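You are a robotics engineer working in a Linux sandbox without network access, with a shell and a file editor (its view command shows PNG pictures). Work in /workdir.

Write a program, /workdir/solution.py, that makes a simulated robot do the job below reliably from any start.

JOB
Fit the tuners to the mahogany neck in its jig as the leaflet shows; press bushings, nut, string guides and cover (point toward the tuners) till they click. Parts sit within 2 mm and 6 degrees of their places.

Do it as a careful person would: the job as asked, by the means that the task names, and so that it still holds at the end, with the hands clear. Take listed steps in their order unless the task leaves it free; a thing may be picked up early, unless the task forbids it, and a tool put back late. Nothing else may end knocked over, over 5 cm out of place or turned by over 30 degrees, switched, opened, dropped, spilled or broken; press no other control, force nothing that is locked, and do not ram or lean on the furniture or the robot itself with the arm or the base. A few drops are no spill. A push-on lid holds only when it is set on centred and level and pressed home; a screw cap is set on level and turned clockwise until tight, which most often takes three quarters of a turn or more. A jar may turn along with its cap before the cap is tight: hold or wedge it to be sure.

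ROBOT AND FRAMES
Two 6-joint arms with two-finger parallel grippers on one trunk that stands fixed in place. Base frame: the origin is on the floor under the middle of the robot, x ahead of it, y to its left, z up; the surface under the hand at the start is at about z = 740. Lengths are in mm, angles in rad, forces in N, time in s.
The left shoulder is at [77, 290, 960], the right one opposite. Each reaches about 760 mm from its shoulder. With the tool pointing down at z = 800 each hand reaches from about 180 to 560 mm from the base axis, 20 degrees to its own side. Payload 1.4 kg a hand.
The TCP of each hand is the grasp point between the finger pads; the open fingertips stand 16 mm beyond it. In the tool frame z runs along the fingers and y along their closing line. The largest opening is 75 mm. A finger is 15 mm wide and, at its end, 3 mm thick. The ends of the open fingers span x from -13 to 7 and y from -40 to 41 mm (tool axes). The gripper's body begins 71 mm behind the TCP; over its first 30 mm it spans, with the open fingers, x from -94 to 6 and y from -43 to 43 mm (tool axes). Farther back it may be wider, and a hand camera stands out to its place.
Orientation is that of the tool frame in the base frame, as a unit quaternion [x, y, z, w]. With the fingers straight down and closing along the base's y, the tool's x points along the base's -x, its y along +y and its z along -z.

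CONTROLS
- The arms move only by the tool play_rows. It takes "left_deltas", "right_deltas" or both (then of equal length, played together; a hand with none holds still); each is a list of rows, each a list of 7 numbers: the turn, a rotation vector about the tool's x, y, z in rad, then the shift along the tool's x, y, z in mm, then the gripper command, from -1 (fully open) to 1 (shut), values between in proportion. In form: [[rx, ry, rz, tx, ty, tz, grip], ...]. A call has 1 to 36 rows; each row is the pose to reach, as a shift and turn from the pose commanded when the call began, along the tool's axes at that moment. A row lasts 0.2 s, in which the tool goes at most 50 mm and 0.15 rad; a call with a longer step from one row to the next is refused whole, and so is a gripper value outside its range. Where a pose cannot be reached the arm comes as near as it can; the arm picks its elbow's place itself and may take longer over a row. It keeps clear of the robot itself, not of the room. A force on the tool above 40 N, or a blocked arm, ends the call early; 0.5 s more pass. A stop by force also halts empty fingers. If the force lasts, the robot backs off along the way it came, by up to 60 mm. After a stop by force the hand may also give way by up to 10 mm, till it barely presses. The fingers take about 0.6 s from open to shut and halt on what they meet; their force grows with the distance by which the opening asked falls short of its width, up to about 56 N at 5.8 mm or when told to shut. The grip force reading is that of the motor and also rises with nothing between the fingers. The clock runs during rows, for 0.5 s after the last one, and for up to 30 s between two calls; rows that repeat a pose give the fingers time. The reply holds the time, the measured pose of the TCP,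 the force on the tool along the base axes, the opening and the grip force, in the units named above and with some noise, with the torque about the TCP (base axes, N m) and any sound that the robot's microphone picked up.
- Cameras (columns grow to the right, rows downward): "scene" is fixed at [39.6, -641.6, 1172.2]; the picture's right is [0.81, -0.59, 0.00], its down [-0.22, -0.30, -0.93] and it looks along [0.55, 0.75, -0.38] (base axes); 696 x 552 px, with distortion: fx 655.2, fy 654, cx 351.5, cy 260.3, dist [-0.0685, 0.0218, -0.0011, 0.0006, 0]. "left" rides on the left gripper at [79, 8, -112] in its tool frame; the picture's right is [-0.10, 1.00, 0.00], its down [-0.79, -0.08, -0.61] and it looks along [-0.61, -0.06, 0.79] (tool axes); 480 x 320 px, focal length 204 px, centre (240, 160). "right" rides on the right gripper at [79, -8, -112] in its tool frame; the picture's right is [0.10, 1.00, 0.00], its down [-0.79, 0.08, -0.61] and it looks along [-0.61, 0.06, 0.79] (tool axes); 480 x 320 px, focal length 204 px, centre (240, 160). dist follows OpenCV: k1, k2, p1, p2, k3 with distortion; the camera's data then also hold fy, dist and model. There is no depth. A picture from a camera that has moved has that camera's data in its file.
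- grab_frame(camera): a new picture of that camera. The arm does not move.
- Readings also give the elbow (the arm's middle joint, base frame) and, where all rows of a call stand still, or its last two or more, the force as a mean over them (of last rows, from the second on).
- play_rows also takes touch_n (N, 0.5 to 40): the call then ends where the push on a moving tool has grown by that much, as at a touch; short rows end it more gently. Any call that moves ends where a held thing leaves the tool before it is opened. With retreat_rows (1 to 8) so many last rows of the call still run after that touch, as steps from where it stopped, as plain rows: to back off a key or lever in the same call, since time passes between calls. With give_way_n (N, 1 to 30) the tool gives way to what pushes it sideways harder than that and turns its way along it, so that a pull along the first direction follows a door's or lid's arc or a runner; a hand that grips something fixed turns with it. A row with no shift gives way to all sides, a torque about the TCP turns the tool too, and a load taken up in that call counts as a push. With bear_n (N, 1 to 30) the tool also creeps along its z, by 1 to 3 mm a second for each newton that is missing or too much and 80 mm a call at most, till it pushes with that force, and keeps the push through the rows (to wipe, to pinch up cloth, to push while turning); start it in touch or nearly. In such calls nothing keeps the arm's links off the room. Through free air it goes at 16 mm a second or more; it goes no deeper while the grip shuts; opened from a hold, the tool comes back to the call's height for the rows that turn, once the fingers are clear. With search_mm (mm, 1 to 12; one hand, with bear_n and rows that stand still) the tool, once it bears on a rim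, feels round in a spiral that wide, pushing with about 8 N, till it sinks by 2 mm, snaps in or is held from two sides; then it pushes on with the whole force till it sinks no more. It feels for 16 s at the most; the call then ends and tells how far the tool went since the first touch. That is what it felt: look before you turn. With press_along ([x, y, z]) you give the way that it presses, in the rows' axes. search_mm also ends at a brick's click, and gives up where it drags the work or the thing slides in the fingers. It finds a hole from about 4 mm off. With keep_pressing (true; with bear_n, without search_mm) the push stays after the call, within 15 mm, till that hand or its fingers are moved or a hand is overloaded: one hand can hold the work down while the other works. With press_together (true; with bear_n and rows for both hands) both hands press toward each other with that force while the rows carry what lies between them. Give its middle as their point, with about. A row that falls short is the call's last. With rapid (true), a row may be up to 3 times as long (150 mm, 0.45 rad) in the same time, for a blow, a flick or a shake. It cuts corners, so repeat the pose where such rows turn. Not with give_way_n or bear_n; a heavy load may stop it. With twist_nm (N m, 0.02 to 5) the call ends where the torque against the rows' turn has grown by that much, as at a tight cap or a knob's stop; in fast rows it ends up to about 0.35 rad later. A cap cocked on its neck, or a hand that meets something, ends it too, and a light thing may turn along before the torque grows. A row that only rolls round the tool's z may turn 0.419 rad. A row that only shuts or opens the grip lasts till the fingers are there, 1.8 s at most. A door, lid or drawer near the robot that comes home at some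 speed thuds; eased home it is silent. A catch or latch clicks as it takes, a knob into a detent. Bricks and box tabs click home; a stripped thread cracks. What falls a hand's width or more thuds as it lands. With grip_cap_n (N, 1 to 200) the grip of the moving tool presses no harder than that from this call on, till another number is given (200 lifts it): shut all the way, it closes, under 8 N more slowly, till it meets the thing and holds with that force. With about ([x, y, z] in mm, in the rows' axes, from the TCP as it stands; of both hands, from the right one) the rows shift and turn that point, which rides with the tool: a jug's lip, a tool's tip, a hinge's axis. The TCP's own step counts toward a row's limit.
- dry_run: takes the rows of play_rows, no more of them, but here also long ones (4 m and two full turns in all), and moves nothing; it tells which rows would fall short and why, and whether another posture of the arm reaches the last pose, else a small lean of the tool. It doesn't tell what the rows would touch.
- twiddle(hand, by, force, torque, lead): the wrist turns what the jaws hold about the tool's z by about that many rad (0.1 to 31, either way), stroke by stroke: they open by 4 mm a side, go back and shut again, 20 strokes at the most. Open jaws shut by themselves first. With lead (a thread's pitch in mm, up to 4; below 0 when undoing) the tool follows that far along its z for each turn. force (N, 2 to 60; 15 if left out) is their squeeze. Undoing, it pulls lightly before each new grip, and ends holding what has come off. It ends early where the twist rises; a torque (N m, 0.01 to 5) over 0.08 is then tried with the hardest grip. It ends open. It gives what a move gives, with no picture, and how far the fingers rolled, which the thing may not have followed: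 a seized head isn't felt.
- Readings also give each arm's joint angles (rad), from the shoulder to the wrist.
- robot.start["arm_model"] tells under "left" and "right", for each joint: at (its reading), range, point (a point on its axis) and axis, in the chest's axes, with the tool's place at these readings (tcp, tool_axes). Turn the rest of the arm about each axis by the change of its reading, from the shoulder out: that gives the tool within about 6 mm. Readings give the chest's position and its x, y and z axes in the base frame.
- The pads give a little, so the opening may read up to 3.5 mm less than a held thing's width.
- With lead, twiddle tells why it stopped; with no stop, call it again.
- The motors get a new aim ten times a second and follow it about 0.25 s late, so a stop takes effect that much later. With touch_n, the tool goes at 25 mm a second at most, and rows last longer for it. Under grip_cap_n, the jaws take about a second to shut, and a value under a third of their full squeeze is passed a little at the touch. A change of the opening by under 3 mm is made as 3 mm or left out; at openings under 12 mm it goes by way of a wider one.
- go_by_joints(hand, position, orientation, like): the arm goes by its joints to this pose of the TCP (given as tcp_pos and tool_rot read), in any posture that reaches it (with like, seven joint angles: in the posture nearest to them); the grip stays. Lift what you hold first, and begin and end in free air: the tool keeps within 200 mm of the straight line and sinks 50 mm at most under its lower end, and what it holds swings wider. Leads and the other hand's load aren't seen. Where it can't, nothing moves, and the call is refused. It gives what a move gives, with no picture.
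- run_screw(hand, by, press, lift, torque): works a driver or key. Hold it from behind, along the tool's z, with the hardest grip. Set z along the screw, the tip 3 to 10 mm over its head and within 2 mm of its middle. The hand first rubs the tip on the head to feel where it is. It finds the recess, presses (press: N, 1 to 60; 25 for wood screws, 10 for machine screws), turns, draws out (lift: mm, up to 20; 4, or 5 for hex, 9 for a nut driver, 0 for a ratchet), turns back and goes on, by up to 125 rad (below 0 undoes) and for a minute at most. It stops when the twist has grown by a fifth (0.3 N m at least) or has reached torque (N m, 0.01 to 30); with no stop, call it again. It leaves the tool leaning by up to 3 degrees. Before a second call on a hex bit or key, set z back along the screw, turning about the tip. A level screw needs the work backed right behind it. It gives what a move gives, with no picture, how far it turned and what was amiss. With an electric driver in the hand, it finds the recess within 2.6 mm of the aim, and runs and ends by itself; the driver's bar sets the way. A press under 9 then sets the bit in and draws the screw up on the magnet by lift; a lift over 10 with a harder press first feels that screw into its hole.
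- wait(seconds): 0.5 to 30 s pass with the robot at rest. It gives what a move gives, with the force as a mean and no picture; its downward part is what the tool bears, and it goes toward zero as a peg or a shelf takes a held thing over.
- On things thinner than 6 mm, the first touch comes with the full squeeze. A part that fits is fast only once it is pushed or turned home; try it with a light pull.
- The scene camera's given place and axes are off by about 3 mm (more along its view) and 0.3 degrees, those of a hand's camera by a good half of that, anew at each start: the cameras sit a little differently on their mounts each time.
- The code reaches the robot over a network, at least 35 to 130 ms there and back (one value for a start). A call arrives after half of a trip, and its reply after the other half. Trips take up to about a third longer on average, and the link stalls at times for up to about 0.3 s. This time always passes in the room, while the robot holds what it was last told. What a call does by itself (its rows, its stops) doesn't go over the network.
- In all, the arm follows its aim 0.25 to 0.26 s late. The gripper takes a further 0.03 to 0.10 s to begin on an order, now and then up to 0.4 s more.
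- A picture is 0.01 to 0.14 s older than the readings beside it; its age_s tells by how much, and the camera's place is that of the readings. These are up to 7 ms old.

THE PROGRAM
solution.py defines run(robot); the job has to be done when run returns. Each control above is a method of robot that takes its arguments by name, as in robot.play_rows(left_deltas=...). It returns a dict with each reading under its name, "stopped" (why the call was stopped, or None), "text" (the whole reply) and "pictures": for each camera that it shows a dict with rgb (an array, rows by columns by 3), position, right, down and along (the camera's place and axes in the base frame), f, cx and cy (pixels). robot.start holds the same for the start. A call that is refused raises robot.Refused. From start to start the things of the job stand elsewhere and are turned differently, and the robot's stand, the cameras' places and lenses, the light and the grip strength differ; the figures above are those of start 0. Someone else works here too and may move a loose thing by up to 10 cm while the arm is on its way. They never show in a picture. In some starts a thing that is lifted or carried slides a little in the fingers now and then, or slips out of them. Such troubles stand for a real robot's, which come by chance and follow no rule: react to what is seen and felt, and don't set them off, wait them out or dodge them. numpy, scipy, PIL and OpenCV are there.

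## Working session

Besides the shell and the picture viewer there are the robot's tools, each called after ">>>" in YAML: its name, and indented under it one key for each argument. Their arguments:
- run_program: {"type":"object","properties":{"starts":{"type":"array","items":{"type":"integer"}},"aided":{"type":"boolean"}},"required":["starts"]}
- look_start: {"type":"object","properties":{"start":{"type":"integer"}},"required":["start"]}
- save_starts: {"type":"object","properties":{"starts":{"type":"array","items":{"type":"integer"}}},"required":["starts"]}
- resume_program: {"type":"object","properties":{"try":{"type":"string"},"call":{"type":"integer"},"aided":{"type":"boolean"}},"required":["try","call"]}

Start 0 reads:
time_s: 0.0
left_tcp_pos: [304.3, 139.0, 961.0]
left_tool_rot: [0.002, 1.0, 0.002, 0.004]
left_ft_force: [0.0, 0.0, -0.5]
left_moment: [0.0, -0.01, 0.01]
left_grip_width: 75.1
left_finger_force: 0.1
left_joint angles: [0.513, 0.218, 0.0, 1.656, 1.26, 1.578, 0.51]
left_elbow: [127.0, 261.9, 1218.0]
right_tcp_pos: [317.1, -104.4, 961.5]
right_tool_rot: [-0.003, 1.0, 0.001, 0.003]
right_ft_force: [-0.1, 0.2, -0.3]
right_moment: [0.01, 0.0, 0.0]
right_grip_width: 75.1
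right_finger_force: 0.0
right_joint angles: [0.578, 0.332, 0.0, 1.51, 1.295, 1.573, 0.571]
right_elbow: [149.0, -241.9, 1210.1]
chest position: [0.2, 0.1, 959.9]
chest axes: [[1.0, 0.0004, 0.0], [-0.0004, 1.0, 0.0], [0.0, 0.0, 1.0]]
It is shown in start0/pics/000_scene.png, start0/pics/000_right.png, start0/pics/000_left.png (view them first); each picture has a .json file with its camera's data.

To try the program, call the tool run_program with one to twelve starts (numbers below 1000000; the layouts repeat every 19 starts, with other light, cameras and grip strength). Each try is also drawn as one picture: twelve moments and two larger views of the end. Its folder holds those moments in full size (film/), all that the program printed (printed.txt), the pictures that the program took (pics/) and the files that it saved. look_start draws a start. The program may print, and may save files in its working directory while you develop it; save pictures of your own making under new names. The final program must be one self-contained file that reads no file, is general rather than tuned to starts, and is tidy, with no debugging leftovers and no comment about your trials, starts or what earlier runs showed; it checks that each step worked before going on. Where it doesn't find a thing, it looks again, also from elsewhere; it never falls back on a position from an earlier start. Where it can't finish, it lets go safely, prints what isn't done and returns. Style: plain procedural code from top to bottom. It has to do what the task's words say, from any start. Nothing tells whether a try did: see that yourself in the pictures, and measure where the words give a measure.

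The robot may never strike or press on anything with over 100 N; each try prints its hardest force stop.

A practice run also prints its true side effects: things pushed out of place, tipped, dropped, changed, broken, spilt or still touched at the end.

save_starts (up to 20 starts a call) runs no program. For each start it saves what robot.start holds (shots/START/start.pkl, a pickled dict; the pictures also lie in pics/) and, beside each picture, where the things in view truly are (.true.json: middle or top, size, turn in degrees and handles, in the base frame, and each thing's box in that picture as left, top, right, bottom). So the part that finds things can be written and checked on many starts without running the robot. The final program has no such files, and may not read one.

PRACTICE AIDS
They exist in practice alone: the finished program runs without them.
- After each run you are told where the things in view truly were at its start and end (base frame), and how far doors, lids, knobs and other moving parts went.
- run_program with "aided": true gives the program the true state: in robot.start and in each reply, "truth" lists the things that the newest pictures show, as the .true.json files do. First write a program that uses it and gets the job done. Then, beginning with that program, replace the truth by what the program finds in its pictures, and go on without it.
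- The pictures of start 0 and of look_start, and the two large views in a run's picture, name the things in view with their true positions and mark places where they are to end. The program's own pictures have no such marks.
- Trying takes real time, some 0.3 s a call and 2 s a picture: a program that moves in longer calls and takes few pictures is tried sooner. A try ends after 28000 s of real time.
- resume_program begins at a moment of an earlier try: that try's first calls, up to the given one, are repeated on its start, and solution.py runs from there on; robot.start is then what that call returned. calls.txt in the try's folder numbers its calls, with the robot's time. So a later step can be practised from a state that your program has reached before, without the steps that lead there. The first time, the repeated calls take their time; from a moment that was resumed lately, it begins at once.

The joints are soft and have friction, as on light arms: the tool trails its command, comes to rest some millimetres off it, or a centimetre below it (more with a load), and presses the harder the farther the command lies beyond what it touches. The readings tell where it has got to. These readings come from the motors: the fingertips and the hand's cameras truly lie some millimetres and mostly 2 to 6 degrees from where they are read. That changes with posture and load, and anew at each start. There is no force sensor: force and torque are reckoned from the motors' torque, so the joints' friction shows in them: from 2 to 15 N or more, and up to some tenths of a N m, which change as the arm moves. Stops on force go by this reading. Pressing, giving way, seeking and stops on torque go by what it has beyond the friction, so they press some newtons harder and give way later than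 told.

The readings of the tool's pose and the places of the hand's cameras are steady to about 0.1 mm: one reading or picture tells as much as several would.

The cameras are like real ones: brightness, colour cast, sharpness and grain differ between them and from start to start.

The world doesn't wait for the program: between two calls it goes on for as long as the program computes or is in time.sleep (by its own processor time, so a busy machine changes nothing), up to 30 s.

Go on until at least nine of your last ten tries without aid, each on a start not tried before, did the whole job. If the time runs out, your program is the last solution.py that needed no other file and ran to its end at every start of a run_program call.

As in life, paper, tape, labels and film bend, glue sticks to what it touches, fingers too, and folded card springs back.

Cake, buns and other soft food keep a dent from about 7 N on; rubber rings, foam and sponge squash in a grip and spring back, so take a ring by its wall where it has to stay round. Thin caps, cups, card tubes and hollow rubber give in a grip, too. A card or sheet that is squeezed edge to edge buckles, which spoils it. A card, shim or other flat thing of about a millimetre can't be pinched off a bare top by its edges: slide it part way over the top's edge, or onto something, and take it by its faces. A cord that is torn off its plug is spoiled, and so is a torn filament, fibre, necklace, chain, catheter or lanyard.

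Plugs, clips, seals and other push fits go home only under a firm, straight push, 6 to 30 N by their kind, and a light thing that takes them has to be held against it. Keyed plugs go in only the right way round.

```bash
cd /workdir; ls -laR . | head -60; cat start0/pics/*.json; python3 -c "import cv2, scipy, numpy; print(cv2.__version__, scipy.__version__, numpy.__version__)"; nproc; free -g
```

```text
.:
total 16
drwxr-xr-x  4 agent agent 4096 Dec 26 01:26 .
drwxr-xr-x 22 root  root  4096 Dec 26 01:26 ..
drwxr-xr-x  2 agent agent 4096 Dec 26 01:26 pics
drwxr-xr-x  3 agent agent 4096 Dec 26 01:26 start0

./pics:
total 8
drwxr-xr-x 2 agent agent 4096 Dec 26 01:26 .
drwxr-xr-x 4 agent agent 4096 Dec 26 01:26 ..

./start0:
total 12
drwxr-xr-x 3 agent agent 4096 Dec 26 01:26 .
drwxr-xr-x 4 agent agent 4096 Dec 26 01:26 ..
drwxr-xr-x 2 agent agent 4096 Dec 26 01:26 pics

./start0/pics:
total 1000
drwxr-xr-x 2 agent agent   4096 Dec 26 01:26 .
drwxr-xr-x 3 agent agent   4096 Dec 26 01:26 ..
-rw-r--r-- 1 agent agent    196 Jan  1  1970 000_left.json
-rw-r--r-- 1 agent agent 265525 Jan  1  1970 000_left.png
-rw-r--r-- 1 agent agent    197 Jan  1  1970 000_right.json
-rw-r--r-- 1 agent agent 223044 Jan  1  1970 000_right.png
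-rw-r--r-- 1 agent agent    275 Jan  1  1970 000_scene.json
-rw-r--r-- 1 agent agent 511724 Jan  1  1970 000_scene.png
{"position": [224.3, 147.5, 1072.3], "right": [0.1007, 0.9949, 0.0043], "down": [0.7821, -0.0818, 0.6177], "along": [0.615, -0.0589, -0.7864], "f": 204.0, "cx": 240.0, "cy": 160.0, "age_s": 0.085}{"position": [237.5, -113.0, 1073.1], "right": [-0.1047, 0.9945, 0.0009], "down": [0.7832, 0.0819, 0.6163], "along": [0.6128, 0.0653, -0.7875], "f": 204.0, "cx": 240.0, "cy": 160.0, "age_s": 0.099}{"position": [39.6, -641.6, 1172.2], "right": [0.8065, -0.5912, 0.0], "down": [-0.2226, -0.3037, -0.9264], "along": [0.5477, 0.7472, -0.3765], "f": 655.2, "cx": 351.5, "cy": 260.3, "fy": 654.0, "dist": [-0.0685, 0.0218, -0.0011, 0.0006, 0], "model": "radial", "age_s": 0.098}4.12.0 1.16.1 2.3.5
2
               total        used        free      shared  buff/cache   available
Mem:               3           0           3           0           0           3
Swap:              0           0           0
```

View /workdir/start0/pics/000_scene.png

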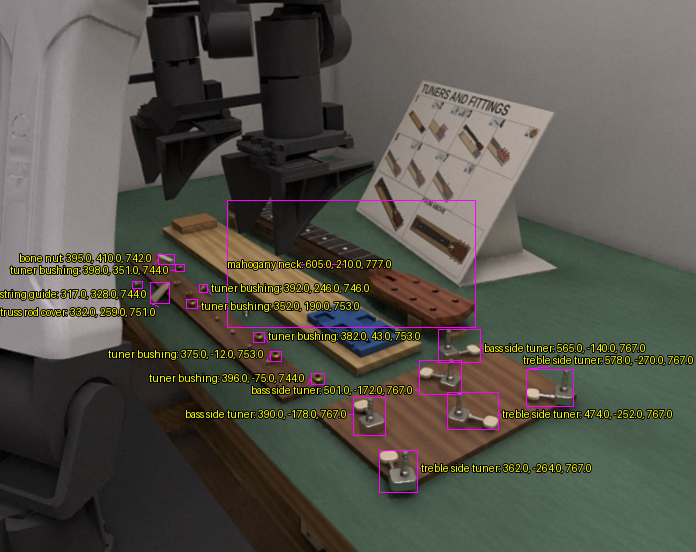

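View /workdir/start0/pics/000_right.png

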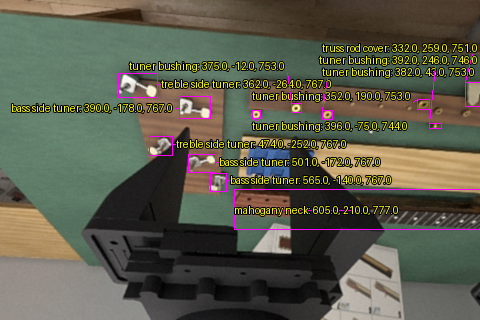

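View /workdir/start0/pics/000_left.png

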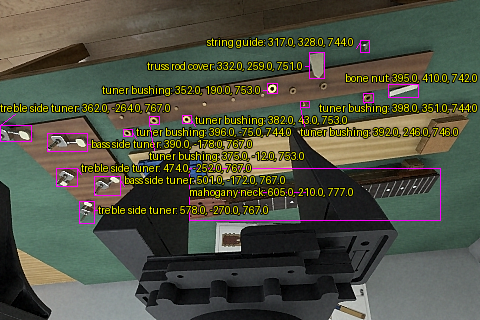

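>>> save_starts:
  starts: [0,1,2,3,4,5,6,7,8,9,10,11,12,13,14,15,16,17,18]

```text
shots/0: start.pkl, pics/000_scene.true.json, pics/000_right.true.json, pics/000_left.true.json
shots/1: start.pkl, pics/000_scene.true.json, pics/000_right.true.json, pics/000_left.true.json
shots/2: start.pkl, pics/000_scene.true.json, pics/000_right.true.json, pics/000_left.true.json
shots/3: start.pkl, pics/000_scene.true.json, pics/000_right.true.json, pics/000_left.true.json
shots/4: start.pkl, pics/000_scene.true.json, pics/000_right.true.json, pics/000_left.true.json
shots/5: start.pkl, pics/000_scene.true.json, pics/000_right.true.json, pics/000_left.true.json
shots/6: start.pkl, pics/000_scene.true.json, pics/000_right.true.json, pics/000_left.true.json
shots/7: start.pkl, pics/000_scene.true.json, pics/000_right.true.json, pics/000_left.true.json
shots/8: start.pkl, pics/000_scene.true.json, pics/000_right.true.json, pics/000_left.true.json
shots/9: start.pkl, pics/000_scene.true.json, pics/000_right.true.json, pics/000_left.true.json
shots/10: start.pkl, pics/000_scene.true.json, pics/000_right.true.json, pics/000_left.true.json
shots/11: start.pkl, pics/000_scene.true.json, pics/000_right.true.json, pics/000_left.true.json
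shots/12: start.pkl, pics/000_scene.true.json, pics/000_right.true.json, pics/000_left.true.json
shots/13: start.pkl, pics/000_scene.true.json, pics/000_right.true.json, pics/000_left.true.json
shots/14: start.pkl, pics/000_scene.true.json, pics/000_right.true.json, pics/000_left.true.json
shots/15: start.pkl, pics/000_scene.true.json, pics/000_right.true.json, pics/000_left.true.json
shots/16: start.pkl, pics/000_scene.true.json, pics/000_right.true.json, pics/000_left.true.json
shots/17: start.pkl, pics/000_scene.true.json, pics/000_right.true.json, pics/000_left.true.json
shots/18: start.pkl, pics/000_scene.true.json, pics/000_right.true.json, pics/000_left.true.json
```

>>> look_start:
  start: 1

```text
time_s: 0.0
left_tcp_pos: [307.4, 248.2, 960.7]
left_tool_rot: [0.0, 1.0, 0.001, 0.003]
left_ft_force: [-1.1, 0.2, 0.0]
left_moment: [-0.02, 0.01, 0.0]
left_grip_width: 75.0
left_finger_force: 0.1
left_joint angles: [0.178, 0.089, 0.0, 1.808, 1.239, 1.573, 0.178]
left_elbow: [103.0, 292.0, 1223.1]
right_tcp_pos: [269.7, -48.3, 961.7]
right_tool_rot: [-0.002, 1.0, 0.0, 0.005]
right_ft_force: [0.1, -0.9, 0.1]
right_moment: [0.0, 0.0, -0.01]
right_grip_width: 75.0
right_finger_force: 0.1
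right_joint angles: [0.785, 0.323, 0.0, 1.52, 1.292, 1.578, 0.782]
right_elbow: [133.1, -227.0, 1210.0]
chest position: [0.1, -0.1, 960.0]
chest axes: [[1.0, 0.0, 0.0], [0.0, 1.0, 0.0], [0.0, 0.0, 1.0]]
pictures: runs/002_start1/pics/000_scene.png, runs/002_start1/pics/000_right.png, runs/002_start1/pics/000_left.png
```

```bash
cd /workdir; ls -R shots/0 runs; cat shots/0/pics/000_scene.true.json; echo; python3 -c "
import pickle
d=pickle.load(open('shots/0/start.pkl','rb'))
for k,v in d.items():
    if k=='pictures':
        for c,p in v.items(): print(c,{a:(b if a!='rgb' else b.shape) for a,b in p.items()})
    else: print(k,':',v)
"
```

```text
runs:
002_start1

runs/002_start1:
pics

runs/002_start1/pics:
000_left.json
000_left.png
000_right.json
000_right.png
000_scene.json
000_scene.png

shots/0:
pics
start.pkl

shots/0/pics:
000_left.json
000_left.png
000_left.true.json
000_right.json
000_right.png
000_right.true.json
000_scene.json
000_scene.png
000_scene.true.json
{"time_s": 0.0, "things": [{"name": "mahogany neck", "centre": [605.0, 210.0, 777.0], "size": [618.0, 78.0, 27.0], "yaw": -89.0, "tilt": 0, "foot_top_z": [764.0, 791.0], "box": [227, 200, 475, 327]}, {"name": "bass side tuner", "centre": [390.0, -178.0, 767.0], "size": [27.0, 50.0, 37.0], "yaw": -9.0, "tilt": 0, "foot_top_z": [749.0, 786.0], "box": [353, 397, 385, 435]}, {"name": "bass side tuner", "centre": [501.0, -172.0, 767.0], "size": [27.0, 50.0, 37.0], "yaw": 24.0, "tilt": 0, "foot_top_z": [749.0, 786.0], "box": [419, 360, 461, 394]}, {"name": "bass side tuner", "centre": [565.0, -140.0, 767.0], "size": [27.0, 50.0, 37.0], "yaw": -104.0, "tilt": 0, "foot_top_z": [749.0, 786.0], "box": [438, 329, 480, 362]}, {"name": "treble side tuner", "centre": [362.0, -264.0, 767.0], "size": [27.0, 50.0, 37.0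], "yaw": -27.0, "tilt": 0, "foot_top_z": [749.0, 786.0], "box": [379, 450, 417, 492]}, {"name": "treble side tuner", "centre": [474.0, -252.0, 767.0], "size": [27.0, 50.0, 37.0], "yaw": -153.0, "tilt": 0, "foot_top_z": [749.0, 786.0], "box": [447, 392, 498, 429]}, {"name": "treble side tuner", "centre": [578.0, -270.0, 767.0], "size": [27.0, 50.0, 37.0], "yaw": 39.0, "tilt": 0, "foot_top_z": [749.0, 786.0], "box": [526, 369, 573, 406]}, {"name": "tuner bushing", "centre": [352.0, 190.0, 753.0], "size": [14.0, 14.0, 9.0], "yaw": 86.0, "tilt": 0, "foot_top_z": [749.0, 758.0], "box": [186, 299, 197, 308]}, {"name": "tuner bushing", "centre": [398.0, 351.0, 744.0], "size": [14.0, 14.0, 9.0], "yaw": 168.0, "tilt": 0, "foot_top_z": [740.0, 749.0], "box": [175, 264, 184, 271]}, {"name": "tuner bushing", "centre": [396.0, -75.0, 744.0], "size": [14.0, 14.0, 9.0], "yaw": -90.0, "tilt": 0, "foot_top_z": [740.0, 749.0], "box": [311, 373, 324, 384]}, {"name": "tuner bushing", "centre": [382.0, 43.0, 753.0], "size": [14.0, 14.0, 9.0], "yaw": 158.0, "tilt": 0, "foot_top_z": [749.0, 758.0], "box": [253, 332, 264, 342]}, {"name": "tuner bushing", "centre": [392.0, 246.0, 746.0], "size": [14.0, 14.0, 9.0], "yaw": 94.0, "tilt": 63, "foot_top_z": [737.0, 754.0], "box": [199, 284, 207, 292]}, {"name": "tuner bushing", "centre": [375.0, -12.0, 753.0], "size": [14.0, 14.0, 9.0], "yaw": -56.0, "tilt": 0, "foot_top_z": [749.0, 758.0], "box": [270, 351, 281, 361]}, {"name": "bone nut", "centre": [395.0, 410.0, 742.0], "size": [5.0, 43.0, 10.0], "yaw": 178.0, "tilt": 90, "foot_top_z": [740.0, 745.0], "box": [158, 254, 174, 264]}, {"name": "truss rod cover", "centre": [332.0, 259.0, 751.0], "size": [36.0, 21.0, 9.0], "yaw": 0.0, "tilt": 38, "foot_top_z": [736.0, 765.0], "box": [150, 282, 169, 303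]}, {"name": "string guide", "centre": [317.0, 328.0, 744.0], "size": [11.0, 11.0, 16.0], "yaw": 25.0, "tilt": 73, "foot_top_z": [736.0, 751.0], "box": [132, 281, 142, 288]}]}
stopped : None
text : time_s: 0.0
left_tcp_pos: [304.3, 139.0, 961.0]
left_tool_rot: [0.002, 1.0, 0.002, 0.004]
left_ft_force: [0.0, 0.0, -0.5]
left_moment: [0.0, -0.01, 0.01]
left_grip_width: 75.1
left_finger_force: 0.1
left_joint angles: [0.513, 0.218, 0.0, 1.656, 1.26, 1.578, 0.51]
left_elbow: [127.0, 261.9, 1218.0]
right_tcp_pos: [317.1, -104.4, 961.5]
right_tool_rot: [-0.003, 1.0, 0.001, 0.003]
right_ft_force: [-0.1, 0.2, -0.3]
right_moment: [0.01, 0.0, 0.0]
right_grip_width: 75.1
right_finger_force: 0.0
right_joint angles: [0.578, 0.332, 0.0, 1.51, 1.295, 1.573, 0.571]
right_elbow: [149.0, -241.9, 1210.1]
chest position: [0.2, 0.1, 959.9]
chest axes: [[1.0, 0.0004, 0.0], [-0.0004, 1.0, 0.0], [0.0, 0.0, 1.0]]
time_s : 0.0
left_tcp_pos : [304.3, 139.0, 961.0]
left_tool_rot : [0.002, 1.0, 0.002, 0.004]
left_ft_force : [0.0, 0.0, -0.5]
left_moment : [0.0, -0.01, 0.01]
left_grip_width : 75.1
left_finger_force : 0.1
left_joint angles : [0.513, 0.218, 0.0, 1.656, 1.26, 1.578, 0.51]
left_elbow : [127.0, 261.9, 1218.0]
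right_tcp_pos : [317.1, -104.4, 961.5]
right_tool_rot : [-0.003, 1.0, 0.001, 0.003]
right_ft_force : [-0.1, 0.2, -0.3]
right_moment : [0.01, 0.0, 0.0]
right_grip_width : 75.1
right_finger_force : 0.0
right_joint angles : [0.578, 0.332, 0.0, 1.51, 1.295, 1.573, 0.571]
right_elbow : [149.0, -241.9, 1210.1]
chest position : [0.2, 0.1, 959.9]
chest axes : [[1.0, 0.0004, 0.0], [-0.0004, 1.0, 0.0], [0.0, 0.0, 1.0]]
scene {'position': array([  39.6, -641.6, 1172.2]), 'right': array([ 0.8065, -0.5912,  0.    ]), 'down': array([-0.2226, -0.3037, -0.9264]), 'along': array([ 0.5477,  0.7472, -0.3765]), 'f': 655.2, 'cx': 351.5, 'cy': 260.3, 'fy': 654.0, 'dist': array([-0.0685,  0.0218, -0.0011,  0.0006,  0.    ]), 'model': 'radial', 'age_s': 0.098, 'rgb': (552, 696, 3)}
right {'position': array([ 237.5, -113. , 1073.1]), 'right': array([-1.047e-01,  9.945e-01,  9.000e-04]), 'down': array([0.7832, 0.0819, 0.6163]), 'along': array([ 0.6128,  0.0653, -0.7875]), 'f': 204.0, 'cx': 240.0, 'cy': 160.0, 'age_s': 0.099, 'rgb': (320, 480, 3)}
left {'position': array([ 224.3,  147.5, 1072.3]), 'right': array([0.1007, 0.9949, 0.0043]), 'down': array([ 0.7821, -0.0818,  0.6177]), 'along': array([ 0.615 , -0.0589, -0.7864]), 'f': 204.0, 'cx': 240.0, 'cy': 160.0, 'age_s': 0.085, 'rgb': (320, 480, 3)}
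arm_model : {'left': {'at': [0.51313, 0.21817, 0.0, 1.65719, 1.26048, 1.5776, 0.50964], 'range': [[-2.58309, 3.01942], [-1.53589, 2.05949], [0.0, 0.0], [0.03491, 3.05433], [-1.53589, 1.53589], [0.03491, 3.10669], [-2.05949, 2.05949]], 'point': [[60.0, 300.0, -40.9], [77.4, 290.2, 0.0], [77.4, 290.2, 0.0], [127.2, 262.1, 257.7], [346.5, 138.5, 241.5], [381.3, 119.0, 167.8], [347.2, 138.5, 132.2]], 'axis': [[0.0, 0.0, -1.0], [0.4909, 0.8712, 0.0], [0.0, 0.0, 0.0], [0.4909, 0.8712, 0.0], [0.4909, 0.8712, 0.0], [0.8712, -0.4909, 0.0058], [-0.0083, -0.003, 1.0]], 'slides': [False, False, False, False, False, False, False], 'tcp': [304.3, 139.0, 0.9], 'tool_axes': [[-1.0, 0.0035, -0.0083], [0.0035, 1.0, 0.0031], [0.0083, 0.003, -1.0]]}, 'right': {'at': [0.57788, 0.33074, 0.0, 1.51006, 1.29503, 1.57324, 0.57107], 'range': [[-2.58309, 3.01942], [-1.53589, 2.05949], [0.0, 0.0], [0.03491, 3.05433], [-1.53589, 1.53589], [0.03491, 3.10669], [-2.05949, 2.05949]], 'point': [[60.0, -300.0, -40.9], [76.7, -289.1, 0.0], [76.7, -289.1, 0.0], [148.6, -242.2, 249.7], [359.7, -104.5, 242.1], [393.2, -82.7, 168.4], [360.3, -104.2, 132.8]], 'axis': [[0.0, 0.0, 1.0], [-0.5463, 0.8376, 0.0], [0.0, 0.0, 0.0], [-0.5463, 0.8376, 0.0], [-0.5463, 0.8376, 0.0], [-0.8376, -0.5463, -0.0057], [0.0061, 0.0011, -1.0]], 'slides': [False, False, False, False, False, False, False], 'tcp': [317.1, -104.4, 1.6], 'tool_axes': [[-1.0, -0.0069, -0.0061], [-0.0069, 1.0, 0.0011], [0.0061, 0.0011, -1.0]]}}
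```

View /workdir/runs/002_start1/pics/000_scene.png

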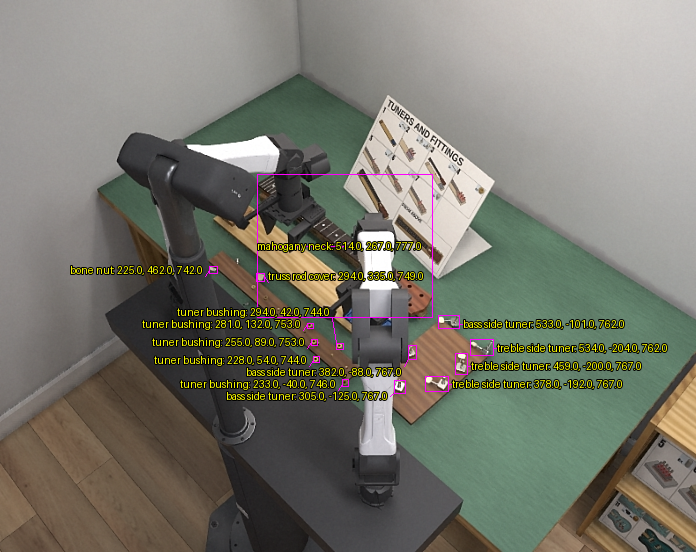

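```bash
cd /workdir; mkdir -p v; cat > mont.py <<'E'
import sys,cv2,numpy as np
def mont(ims,cols,out,scale=1):
    ims=[cv2.resize(i,None,fx=scale,fy=scale,interpolation=cv2.INTER_CUBIC) if scale!=1 else i for i in ims]
    H=max(i.shape[0] for i in ims);W=max(i.shape[1] for i in ims)
    rows=(len(ims)+cols-1)//cols
    M=np.zeros((rows*H,cols*W,3),np.uint8)
    for k,i in enumerate(ims):
        M[k//cols*H:k//cols*H+i.shape[0],k%cols*W:k%cols*W+i.shape[1]]=i
    cv2.imwrite(out,M)
if __name__=='__main__':
    mont([cv2.imread(f) for f in sys.argv[4:]],int(sys.argv[2]),sys.argv[1],float(sys.argv[3]))
E
python3 - <<'E'
import pickle,cv2,json,numpy as np
from mont import mont
ims=[]
for s in range(19):
    d=pickle.load(open(f'shots/{s}/start.pkl','rb'))
    p=d['pictures']['scene']
    print(s,p['position'],p['rgb'].shape,p['f'],d['pictures']['left']['f'],d['pictures']['right']['f'],d['left_tcp_pos'],d['right_tcp_pos'],d['chest position'])
    ims.append(p['rgb'][:,:,::-1].copy())
mont(ims[:6],3,'v/a.png')
mont(ims[6:12],3,'v/b.png')
mont(ims[12:18],3,'v/c.png')
E
```

```text
0 [  39.6 -641.6 1172.2] (552, 696, 3) 655.2 204.0 204.0 [304.3, 139.0, 961.0] [317.1, -104.4, 961.5] [0.2, 0.1, 959.9]
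1 [-374.1 -668.1 2200.2] (552, 696, 3) 725.8 204.0 204.0 [307.4, 248.2, 960.7] [269.7, -48.3, 961.7] [0.1, -0.1, 960.0]
2 [ 285.  -846.  1392.5] (552, 696, 3) 601.5 204.0 204.0 [269.7, 47.2, 961.7] [276.8, -185.8, 1012.4] [0.0, 0.1, 960.0]
3 [ 200.  -803.  1109.1] (552, 696, 3) 725.8 204.0 204.0 [326.2, 223.3, 1006.9] [323.3, -85.6, 961.9] [-0.1, 0.1, 960.0]
4 [ 201.3 -733.5 1173.1] (552, 696, 3) 682.8 204.0 204.0 [295.4, 157.2, 1004.1] [323.5, -83.8, 961.8] [0.1, -0.1, 960.1]
5 [ 443.3  637.5 1599.5] (552, 696, 3) 525.4 204.0 204.0 [264.7, 73.6, 984.8] [299.9, -145.9, 1002.7] [0.2, 0.1, 960.2]
6 [ 101.5 -660.1 1232.1] (552, 696, 3) 683.6 204.0 204.0 [354.0, 243.8, 961.2] [320.5, -95.5, 961.4] [-0.1, -0.1, 959.9]
7 [  27.3 -760.9 1191.4] (552, 696, 3) 684.5 204.0 204.0 [321.7, 86.3, 962.6] [286.1, -170.1, 1027.8] [-0.1, -0.0, 960.0]
8 [  86.6  -24.6 1825.1] (552, 696, 3) 640.8 204.0 204.0 [302.2, 253.3, 960.4] [267.7, -55.1, 961.4] [0.0, 0.2, 960.0]
9 [ 206.5 -514.8 1695.9] (552, 696, 3) 678.9 204.0 204.0 [300.9, 147.8, 961.0] [264.4, -465.1, 1001.6] [-0.1, -0.1, 960.2]
10 [  20.1   -2.1 1489.1] (552, 696, 3) 315.7 204.0 204.0 [316.4, 235.0, 1000.9] [262.4, -71.2, 990.1] [-0.1, 0.1, 960.0]
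11 [ 256.8  303.8 1870.9] (552, 696, 3) 682.0 204.0 204.0 [317.7, 228.7, 960.2] [284.8, -431.4, 989.5] [0.1, 0.0, 960.1]
12 [ 103.9 -658.9 1278.3] (552, 696, 3) 649.5 204.0 204.0 [303.8, 139.3, 961.5] [308.6, -121.3, 961.8] [-0.0, -0.1, 960.0]
13 [-102.4 -721.9 1124.8] (552, 696, 3) 704.9 204.0 204.0 [306.5, 132.0, 961.7] [276.4, -450.3, 991.8] [0.0, -0.0, 960.1]
14 [ -20.2 -733.6 1268.7] (552, 696, 3) 699.4 204.0 204.0 [288.8, 168.2, 1009.7] [273.6, -450.6, 985.4] [-0.0, 0.0, 959.9]
15 [ 171.2 -708.5 1553.2] (552, 696, 3) 612.7 204.0 204.0 [272.5, 30.5, 961.9] [287.2, -269.0, 1006.4] [-0.0, -0.1, 960.0]
16 [ 125.9 -800.  1094.9] (552, 696, 3) 661.7 204.0 204.0 [309.9, 124.0, 961.5] [305.4, -136.4, 961.2] [-0.0, -0.0, 960.1]
17 [ 113.8 -800.9 1220.2] (552, 696, 3) 633.7 204.0 204.0 [313.9, 111.5, 962.5] [250.1, -107.7, 1017.6] [0.1, -0.1, 959.8]
18 [ 321.5 -759.1 1188.5] (552, 696, 3) 614.0 204.0 204.0 [321.6, 226.0, 960.2] [269.1, -49.8, 961.3] [0.1, 0.0, 960.0]
```

View /workdir/v/a.png

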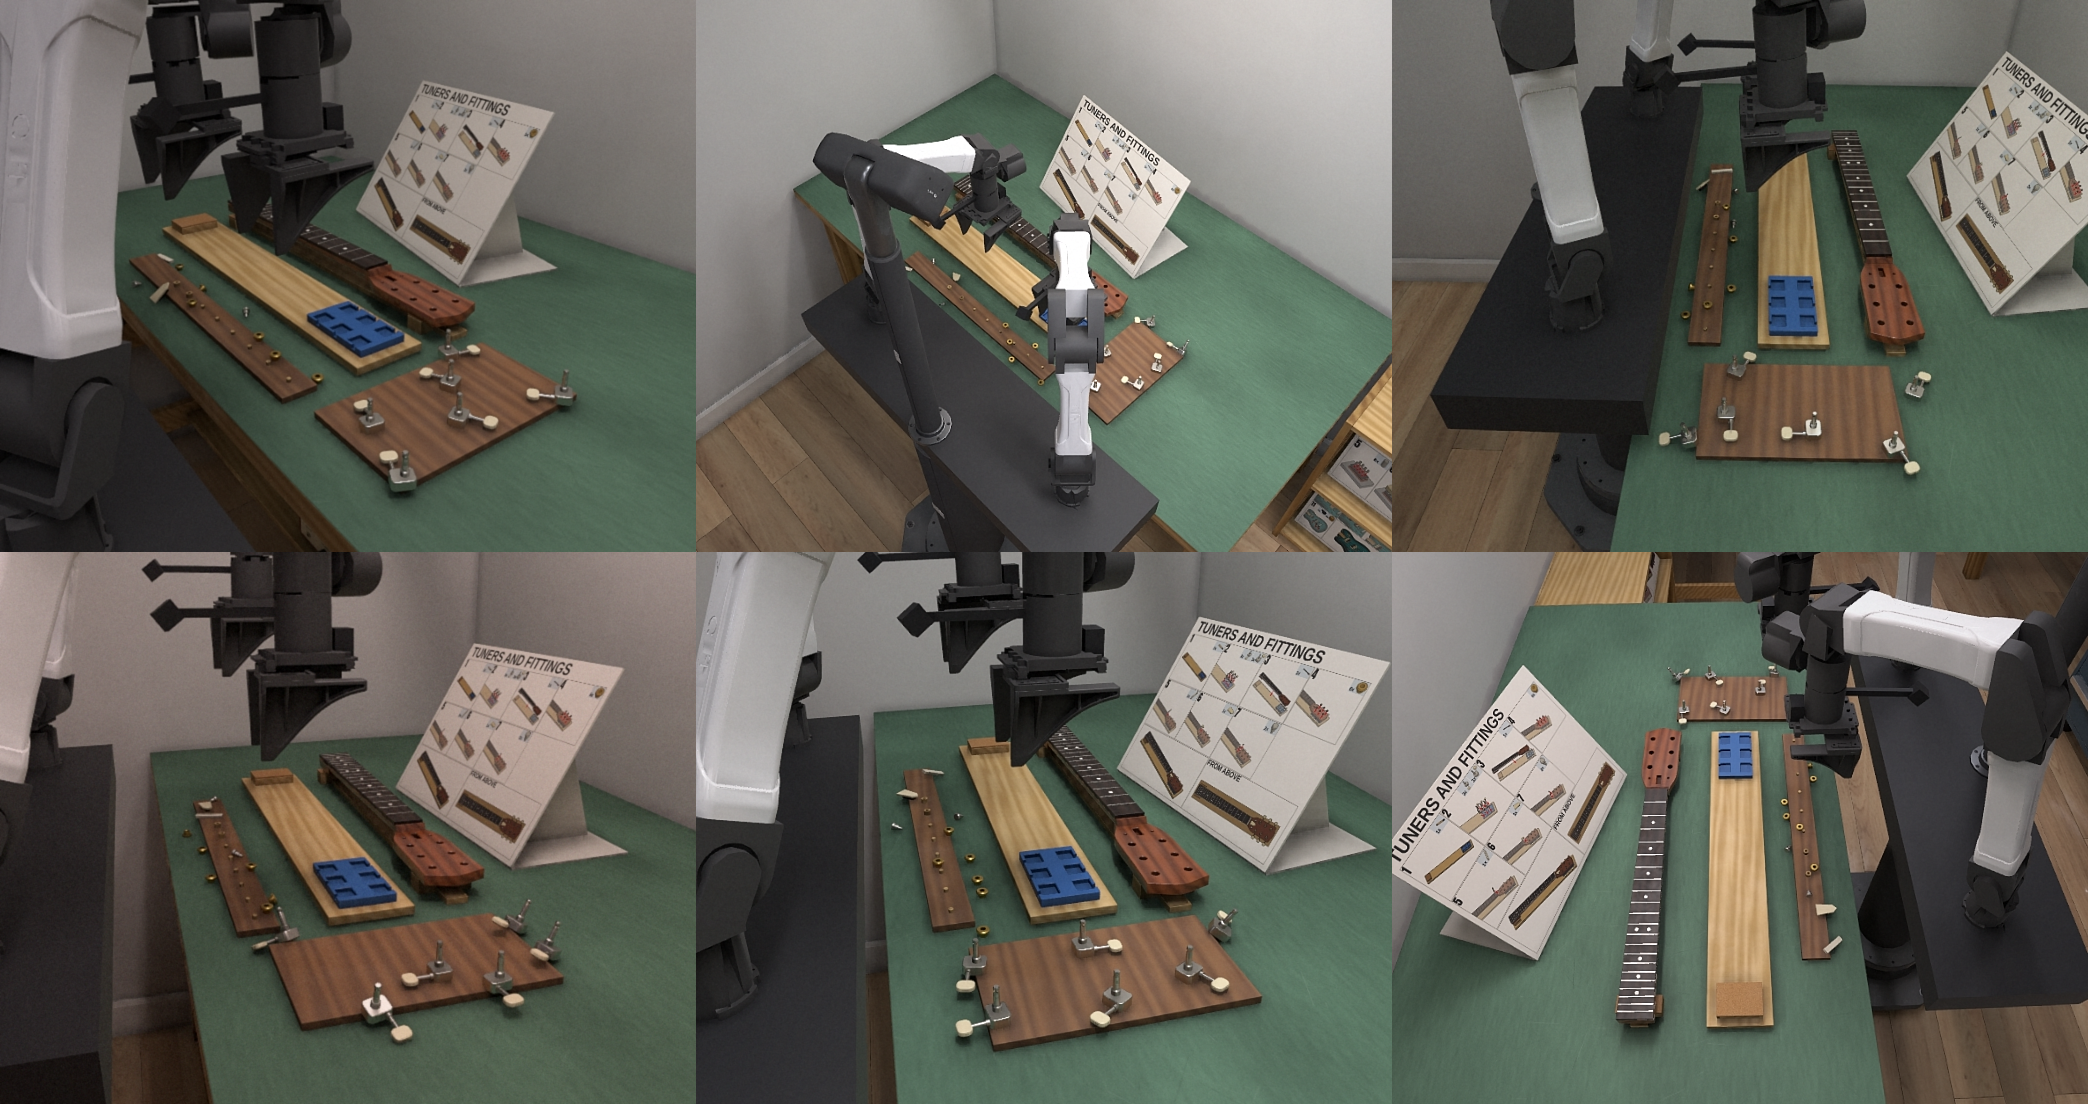

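```bash
cd /workdir; python3 - <<'E'
import json
for s in range(19):
    seen={}
    for c in ['scene','left','right']:
        for t in json.load(open(f'shots/{s}/pics/000_{c}.true.json'))['things']:
            seen[(t['name'],tuple(t['centre']))]=t
    print('--',s)
    by={}
    for (n,c),t in sorted(seen.items()):
        by.setdefault(n,[]).append('(%d,%d,%d|y%d t%d)'%(*c,t['yaw'],t['tilt']))
    for n,l in by.items(): print('  ',n,' '.join(l))
E
```

```text
-- 0
   bass side tuner (390,-178,767|y-9 t0) (501,-172,767|y24 t0) (565,-140,767|y-104 t0)
   bone nut (395,410,742|y178 t90)
   mahogany neck (605,210,777|y-89 t0)
   string guide (317,328,744|y25 t73)
   treble side tuner (362,-264,767|y-27 t0) (474,-252,767|y-153 t0) (578,-270,767|y39 t0)
   truss rod cover (332,259,751|y0 t38)
   tuner bushing (352,190,753|y86 t0) (375,-12,753|y-56 t0) (382,43,753|y158 t0) (392,246,746|y94 t63) (396,-75,744|y-90 t0) (398,351,744|y168 t0)
-- 1
   bass side tuner (305,-125,767|y19 t0) (382,-88,767|y70 t0) (533,-101,762|y49 t10)
   bone nut (225,462,742|y-177 t90)
   mahogany neck (514,267,777|y-91 t0)
   string guide (292,424,744|y-128 t73)
   treble side tuner (378,-192,767|y12 t0) (459,-200,767|y-65 t0) (534,-204,762|y5 t42)
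   truss rod cover (294,335,749|y-134 t31)
   tuner bushing (228,54,744|y-21 t0) (233,-40,746|y-175 t19) (255,89,753|y132 t0) (281,132,753|y-18 t0) (294,42,744|y96 t0) (295,-43,744|y28 t0)
-- 2
   bass side tuner (189,-406,761|y96 t14) (268,-287,767|y-23 t0) (509,-311,758|y-26 t0)
   bone nut (214,244,751|y86 t90)
   mahogany neck (483,54,777|y-89 t0)
   string guide (243,180,744|y127 t73)
   treble side tuner (252,-386,767|y-178 t0) (345,-394,767|y90 t0) (463,-431,767|y-159 t0)
   truss rod cover (176,192,746|y-119 t40)
   tuner bushing (179,-181,744|y-90 t0) (182,-117,746|y107 t73) (212,-167,753|y-90 t0) (229,106,753|y141 t0) (246,16,744|y-74 t0) (247,-118,744|y151 t0)
-- 3
   bass side tuner (321,-118,761|y115 t30) (505,-292,767|y-173 t0) (578,-176,768|y123 t25)
   bone nut (305,326,751|y-147 t90)
   mahogany neck (564,230,777|y-92 t0)
   string guide (320,409,753|y-165 t73)
   treble side tuner (386,-302,762|y-169 t16) (445,-244,767|y90 t0) (580,-239,767|y118 t23)
   truss rod cover (305,366,754|y-85 t0)
   tuner bushing (264,269,744|y118 t180) (278,77,744|y-38 t0) (279,186,744|y-88 t0) (328,-53,753|y-88 t0) (332,79,753|y-94 t0) (342,-13,746|y180 t67)
-- 4
   bass side tuner (261,-185,767|y167 t0) (395,-168,767|y-90 t0) (550,-160,761|y-28 t32)
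   bone nut (278,410,751|y0 t79)
   mahogany neck (518,201,777|y-90 t0)
   string guide (206,207,744|y-19 t73)
   treble side tuner (261,-253,767|y96 t0) (375,-264,767|y123 t0) (477,-246,767|y-152 t0)
   truss rod cover (231,302,754|y-44 t0)
   tuner bushing (253,60,753|y-34 t0) (277,152,753|y-5 t0) (286,-98,744|y4 t0) (296,78,744|y52 t0) (297,17,744|y-128 t0) (298,-15,744|y-144 t0)
-- 5
   bass side tuner (379,-340,767|y-179 t0) (477,-267,767|y-116 t0) (558,-246,767|y8 t0)
   bone nut (282,307,749|y-180 t104)
   mahogany neck (598,125,777|y-90 t0)
   string guide (314,210,753|y-86 t73)
   treble side tuner (343,-409,762|y176 t16) (491,-372,767|y31 t0) (578,-386,769|y67 t38)
   truss rod cover (287,244,754|y-177 t0)
   tuner bushing (279,-59,744|y-32 t0) (282,-96,746|y-90 t68) (300,159,753|y141 t0) (319,69,753|y-87 t0) (342,37,746|y65 t18) (344,1,744|y-32 t0)
-- 6
   bass side tuner (367,-136,767|y-55 t0) (428,-150,767|y-5 t0) (655,-163,758|y1 t0)
   bone nut (326,418,745|y178 t180)
   mahogany neck (637,226,777|y-88 t0)
   string guide (397,157,744|y-73 t73)
   treble side tuner (420,-268,767|y-87 t0) (494,-230,767|y107 t0) (577,-268,767|y-101 t0)
   truss rod cover (395,320,749|y-7 t31)
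   tuner bushing (330,45,746|y157 t63) (352,96,753|y174 t0) (362,127,753|y-90 t0) (362,175,753|y-90 t0) (380,42,753|y-178 t0) (392,245,746|y68 t18)
-- 7
   bass side tuner (429,-355,767|y26 t0) (445,-268,767|y-90 t0) (587,-279,767|y-86 t0)
   bone nut (327,342,742|y-102 t90)
   mahogany neck (552,97,777|y-90 t0)
   string guide (280,58,753|y69 t73)
   treble side tuner (341,-383,763|y-34 t31) (523,-359,767|y-94 t0) (600,-367,761|y-96 t15)
   truss rod cover (281,219,754|y-108 t0)
   tuner bushing (292,-30,753|y-2 t0) (306,104,753|y-16 t0) (321,22,753|y-73 t0) (333,200,746|y96 t63) (342,-45,744|y-114 t0) (348,276,744|y-100 t0)
-- 8
   bass side tuner (242,-202,762|y14 t48) (330,-279,767|y-101 t0) (550,-129,758|y-74 t0)
   bone nut (235,412,751|y159 t90)
   mahogany neck (520,231,777|y-91 t0)
   string guide (258,275,758|y-90 t0)
   treble side tuner (323,-180,767|y8 t0) (408,-267,767|y46 t0) (519,-284,767|y-175 t0)
   truss rod cover (287,221,751|y172 t41)
   tuner bushing (238,100,753|y-116 t0) (238,243,753|y-8 t0) (253,-92,746|y68 t65) (268,140,753|y-176 t0) (273,174,753|y101 t0) (278,-17,753|y31 t0)
-- 9
   bass side tuner (462,-184,767|y70 t0) (542,-220,767|y-95 t0) (638,-207,767|y-46 t0)
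   bone nut (387,370,751|y-179 t90)
   mahogany neck (661,160,777|y-90 t0)
   string guide (449,164,748|y16 t180)
   treble side tuner (459,-293,767|y-35 t0) (555,-276,767|y-175 t0) (626,-357,762|y-155 t20)
   truss rod cover (441,280,751|y140 t37)
   tuner bushing (394,-24,753|y-77 t0) (398,-80,753|y77 t0) (406,226,754|y86 t6) (409,115,753|y93 t0) (418,195,753|y150 t0) (435,-25,753|y5 t0)
-- 10
   bass side tuner (353,-155,767|y-130 t0) (454,-129,767|y85 t0) (547,-187,767|y145 t0)
   bone nut (353,394,742|y-57 t90)
   mahogany neck (586,201,777|y-91 t0)
   string guide (349,345,744|y59 t73)
   treble side tuner (366,-299,762|y-165 t18) (435,-274,767|y-166 t0) (528,-287,766|y-59 t33)
   truss rod cover (278,316,745|y-70 t12)
   tuner bushing (277,-29,744|y161 t0) (292,-84,753|y143 t0) (292,128,753|y-172 t0) (300,267,753|y89 t0) (344,229,744|y-86 t0) (346,-18,744|y37 t0)
-- 11
   bass side tuner (455,-77,768|y-142 t26) (690,-73,762|y129 t9) (699,-176,762|y-53 t15)
   bone nut (463,392,742|y126 t90)
   mahogany neck (663,280,777|y-91 t0)
   string guide (451,226,748|y-22 t180)
   treble side tuner (394,-169,762|y158 t37) (495,-251,762|y-173 t17) (602,-187,767|y72 t0)
   truss rod cover (396,352,754|y79 t0)
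   tuner bushing (379,-5,744|y31 t0) (380,63,744|y-142 t0) (413,179,753|y-90 t0) (421,298,753|y178 t0) (431,-17,753|y-40 t0) (443,77,747|y66 t80)
-- 12
   bass side tuner (446,-208,767|y-90 t0) (525,-192,767|y110 t0) (672,-152,765|y37 t28)
   bone nut (424,404,751|y-8 t90)
   mahogany neck (665,224,777|y-90 t0)
   string guide (444,81,744|y-159 t73)
   treble side tuner (391,-263,762|y78 t16) (488,-277,767|y-41 t0) (673,-221,767|y-41 t0)
   truss rod cover (412,339,754|y-90 t0)
   tuner bushing (376,153,744|y12 t0) (382,241,746|y76 t63) (400,191,753|y-18 t0) (412,31,753|y-90 t0) (417,253,753|y31 t0) (431,2,753|y59 t0)
-- 13
   bass side tuner (416,-144,767|y-177 t0) (518,-119,763|y-105 t38) (715,-213,758|y-129 t0)
   bone nut (412,405,754|y-90 t0)
   mahogany neck (652,197,777|y-90 t0)
   string guide (466,223,744|y170 t73)
   treble side tuner (418,-244,767|y-4 t0) (475,-265,767|y119 t0) (590,-299,760|y-122 t27)
   truss rod cover (412,339,754|y-90 t0)
   tuner bushing (376,234,744|y63 t0) (382,-34,746|y-33 t66) (410,159,753|y79 t0) (414,40,753|y-144 t0) (442,-56,746|y-7 t69) (448,162,744|y-123 t0)
-- 14
   bass side tuner (421,-139,767|y98 t0) (548,-166,767|y-95 t0) (603,-153,767|y-8 t0)
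   bone nut (384,378,750|y-180 t99)
   mahogany neck (685,228,777|y-88 t0)
   string guide (423,132,753|y151 t73)
   treble side tuner (410,-220,769|y-72 t30) (501,-232,767|y-65 t0) (591,-287,769|y-12 t34)
   truss rod cover (430,368,754|y-81 t0)
   tuner bushing (376,195,744|y-12 t0) (390,118,753|y-1 t0) (399,-53,753|y-85 t0) (412,31,753|y-90 t0) (446,-26,744|y76 t0) (447,52,744|y114 t0)
-- 15
   bass side tuner (317,-320,767|y-92 t0) (401,-283,767|y81 t0) (440,-346,767|y-152 t0)
   bone nut (296,144,749|y0 t90)
   mahogany neck (513,46,777|y-89 t0)
   string guide (267,89,753|y84 t73)
   treble side tuner (319,-390,767|y-130 t0) (416,-436,767|y-139 t0) (492,-423,767|y143 t0)
   truss rod cover (262,189,754|y-90 t0)
   tuner bushing (227,-251,744|y110 t0) (230,-42,744|y-52 t0) (253,147,753|y-3 t0) (264,17,753|y9 t0) (280,-183,753|y16 t0) (297,-96,744|y-36 t0)
-- 16
   bass side tuner (411,-188,767|y64 t0) (569,-349,762|y-172 t16) (681,-189,764|y85 t14)
   bone nut (412,340,751|y-64 t90)
   mahogany neck (678,182,777|y-93 t0)
   string guide (452,265,744|y141 t73)
   treble side tuner (464,-252,767|y-172 t0) (470,-322,767|y147 t0) (575,-276,767|y33 t0)
   truss rod cover (366,291,745|y-89 t0)
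   tuner bushing (390,-132,753|y45 t0) (402,-94,753|y113 t0) (404,154,753|y-156 t0) (442,-25,747|y-113 t82) (444,-74,744|y-151 t0) (447,127,744|y81 t0)
-- 17
   bass side tuner (374,-231,767|y-157 t0) (472,-278,767|y7 t0) (614,-215,758|y-48 t0)
   bone nut (281,372,749|y180 t80)
   mahogany neck (559,180,777|y-91 t0)
   string guide (351,105,748|y-4 t180)
   treble side tuner (327,-366,753|y75 t90) (417,-313,767|y-178 t0) (591,-283,762|y-45 t25)
   truss rod cover (294,225,754|y-87 t0)
   tuner bushing (293,-150,744|y24 t0) (296,135,753|y-125 t0) (301,-41,753|y164 t0) (321,76,753|y-39 t0) (327,12,753|y-87 t0) (346,216,744|y-10 t0)
-- 18
   bass side tuner (367,-146,767|y-36 t0) (437,-157,767|y28 t0) (597,-139,758|y175 t0)
   bone nut (346,417,742|y-144 t90)
   mahogany neck (582,223,777|y-93 t0)
   string guide (260,287,744|y-16 t73)
   treble side tuner (357,-244,767|y90 t0) (395,-298,761|y-112 t26) (514,-270,767|y-106 t0)
   truss rod cover (345,342,749|y-2 t32)
   tuner bushing (280,-2,744|y167 t0) (303,232,753|y-70 t0) (310,196,753|y66 t0) (344,1,747|y94 t90) (346,-75,744|y-161 t0) (348,76,744|y29 t0)
```

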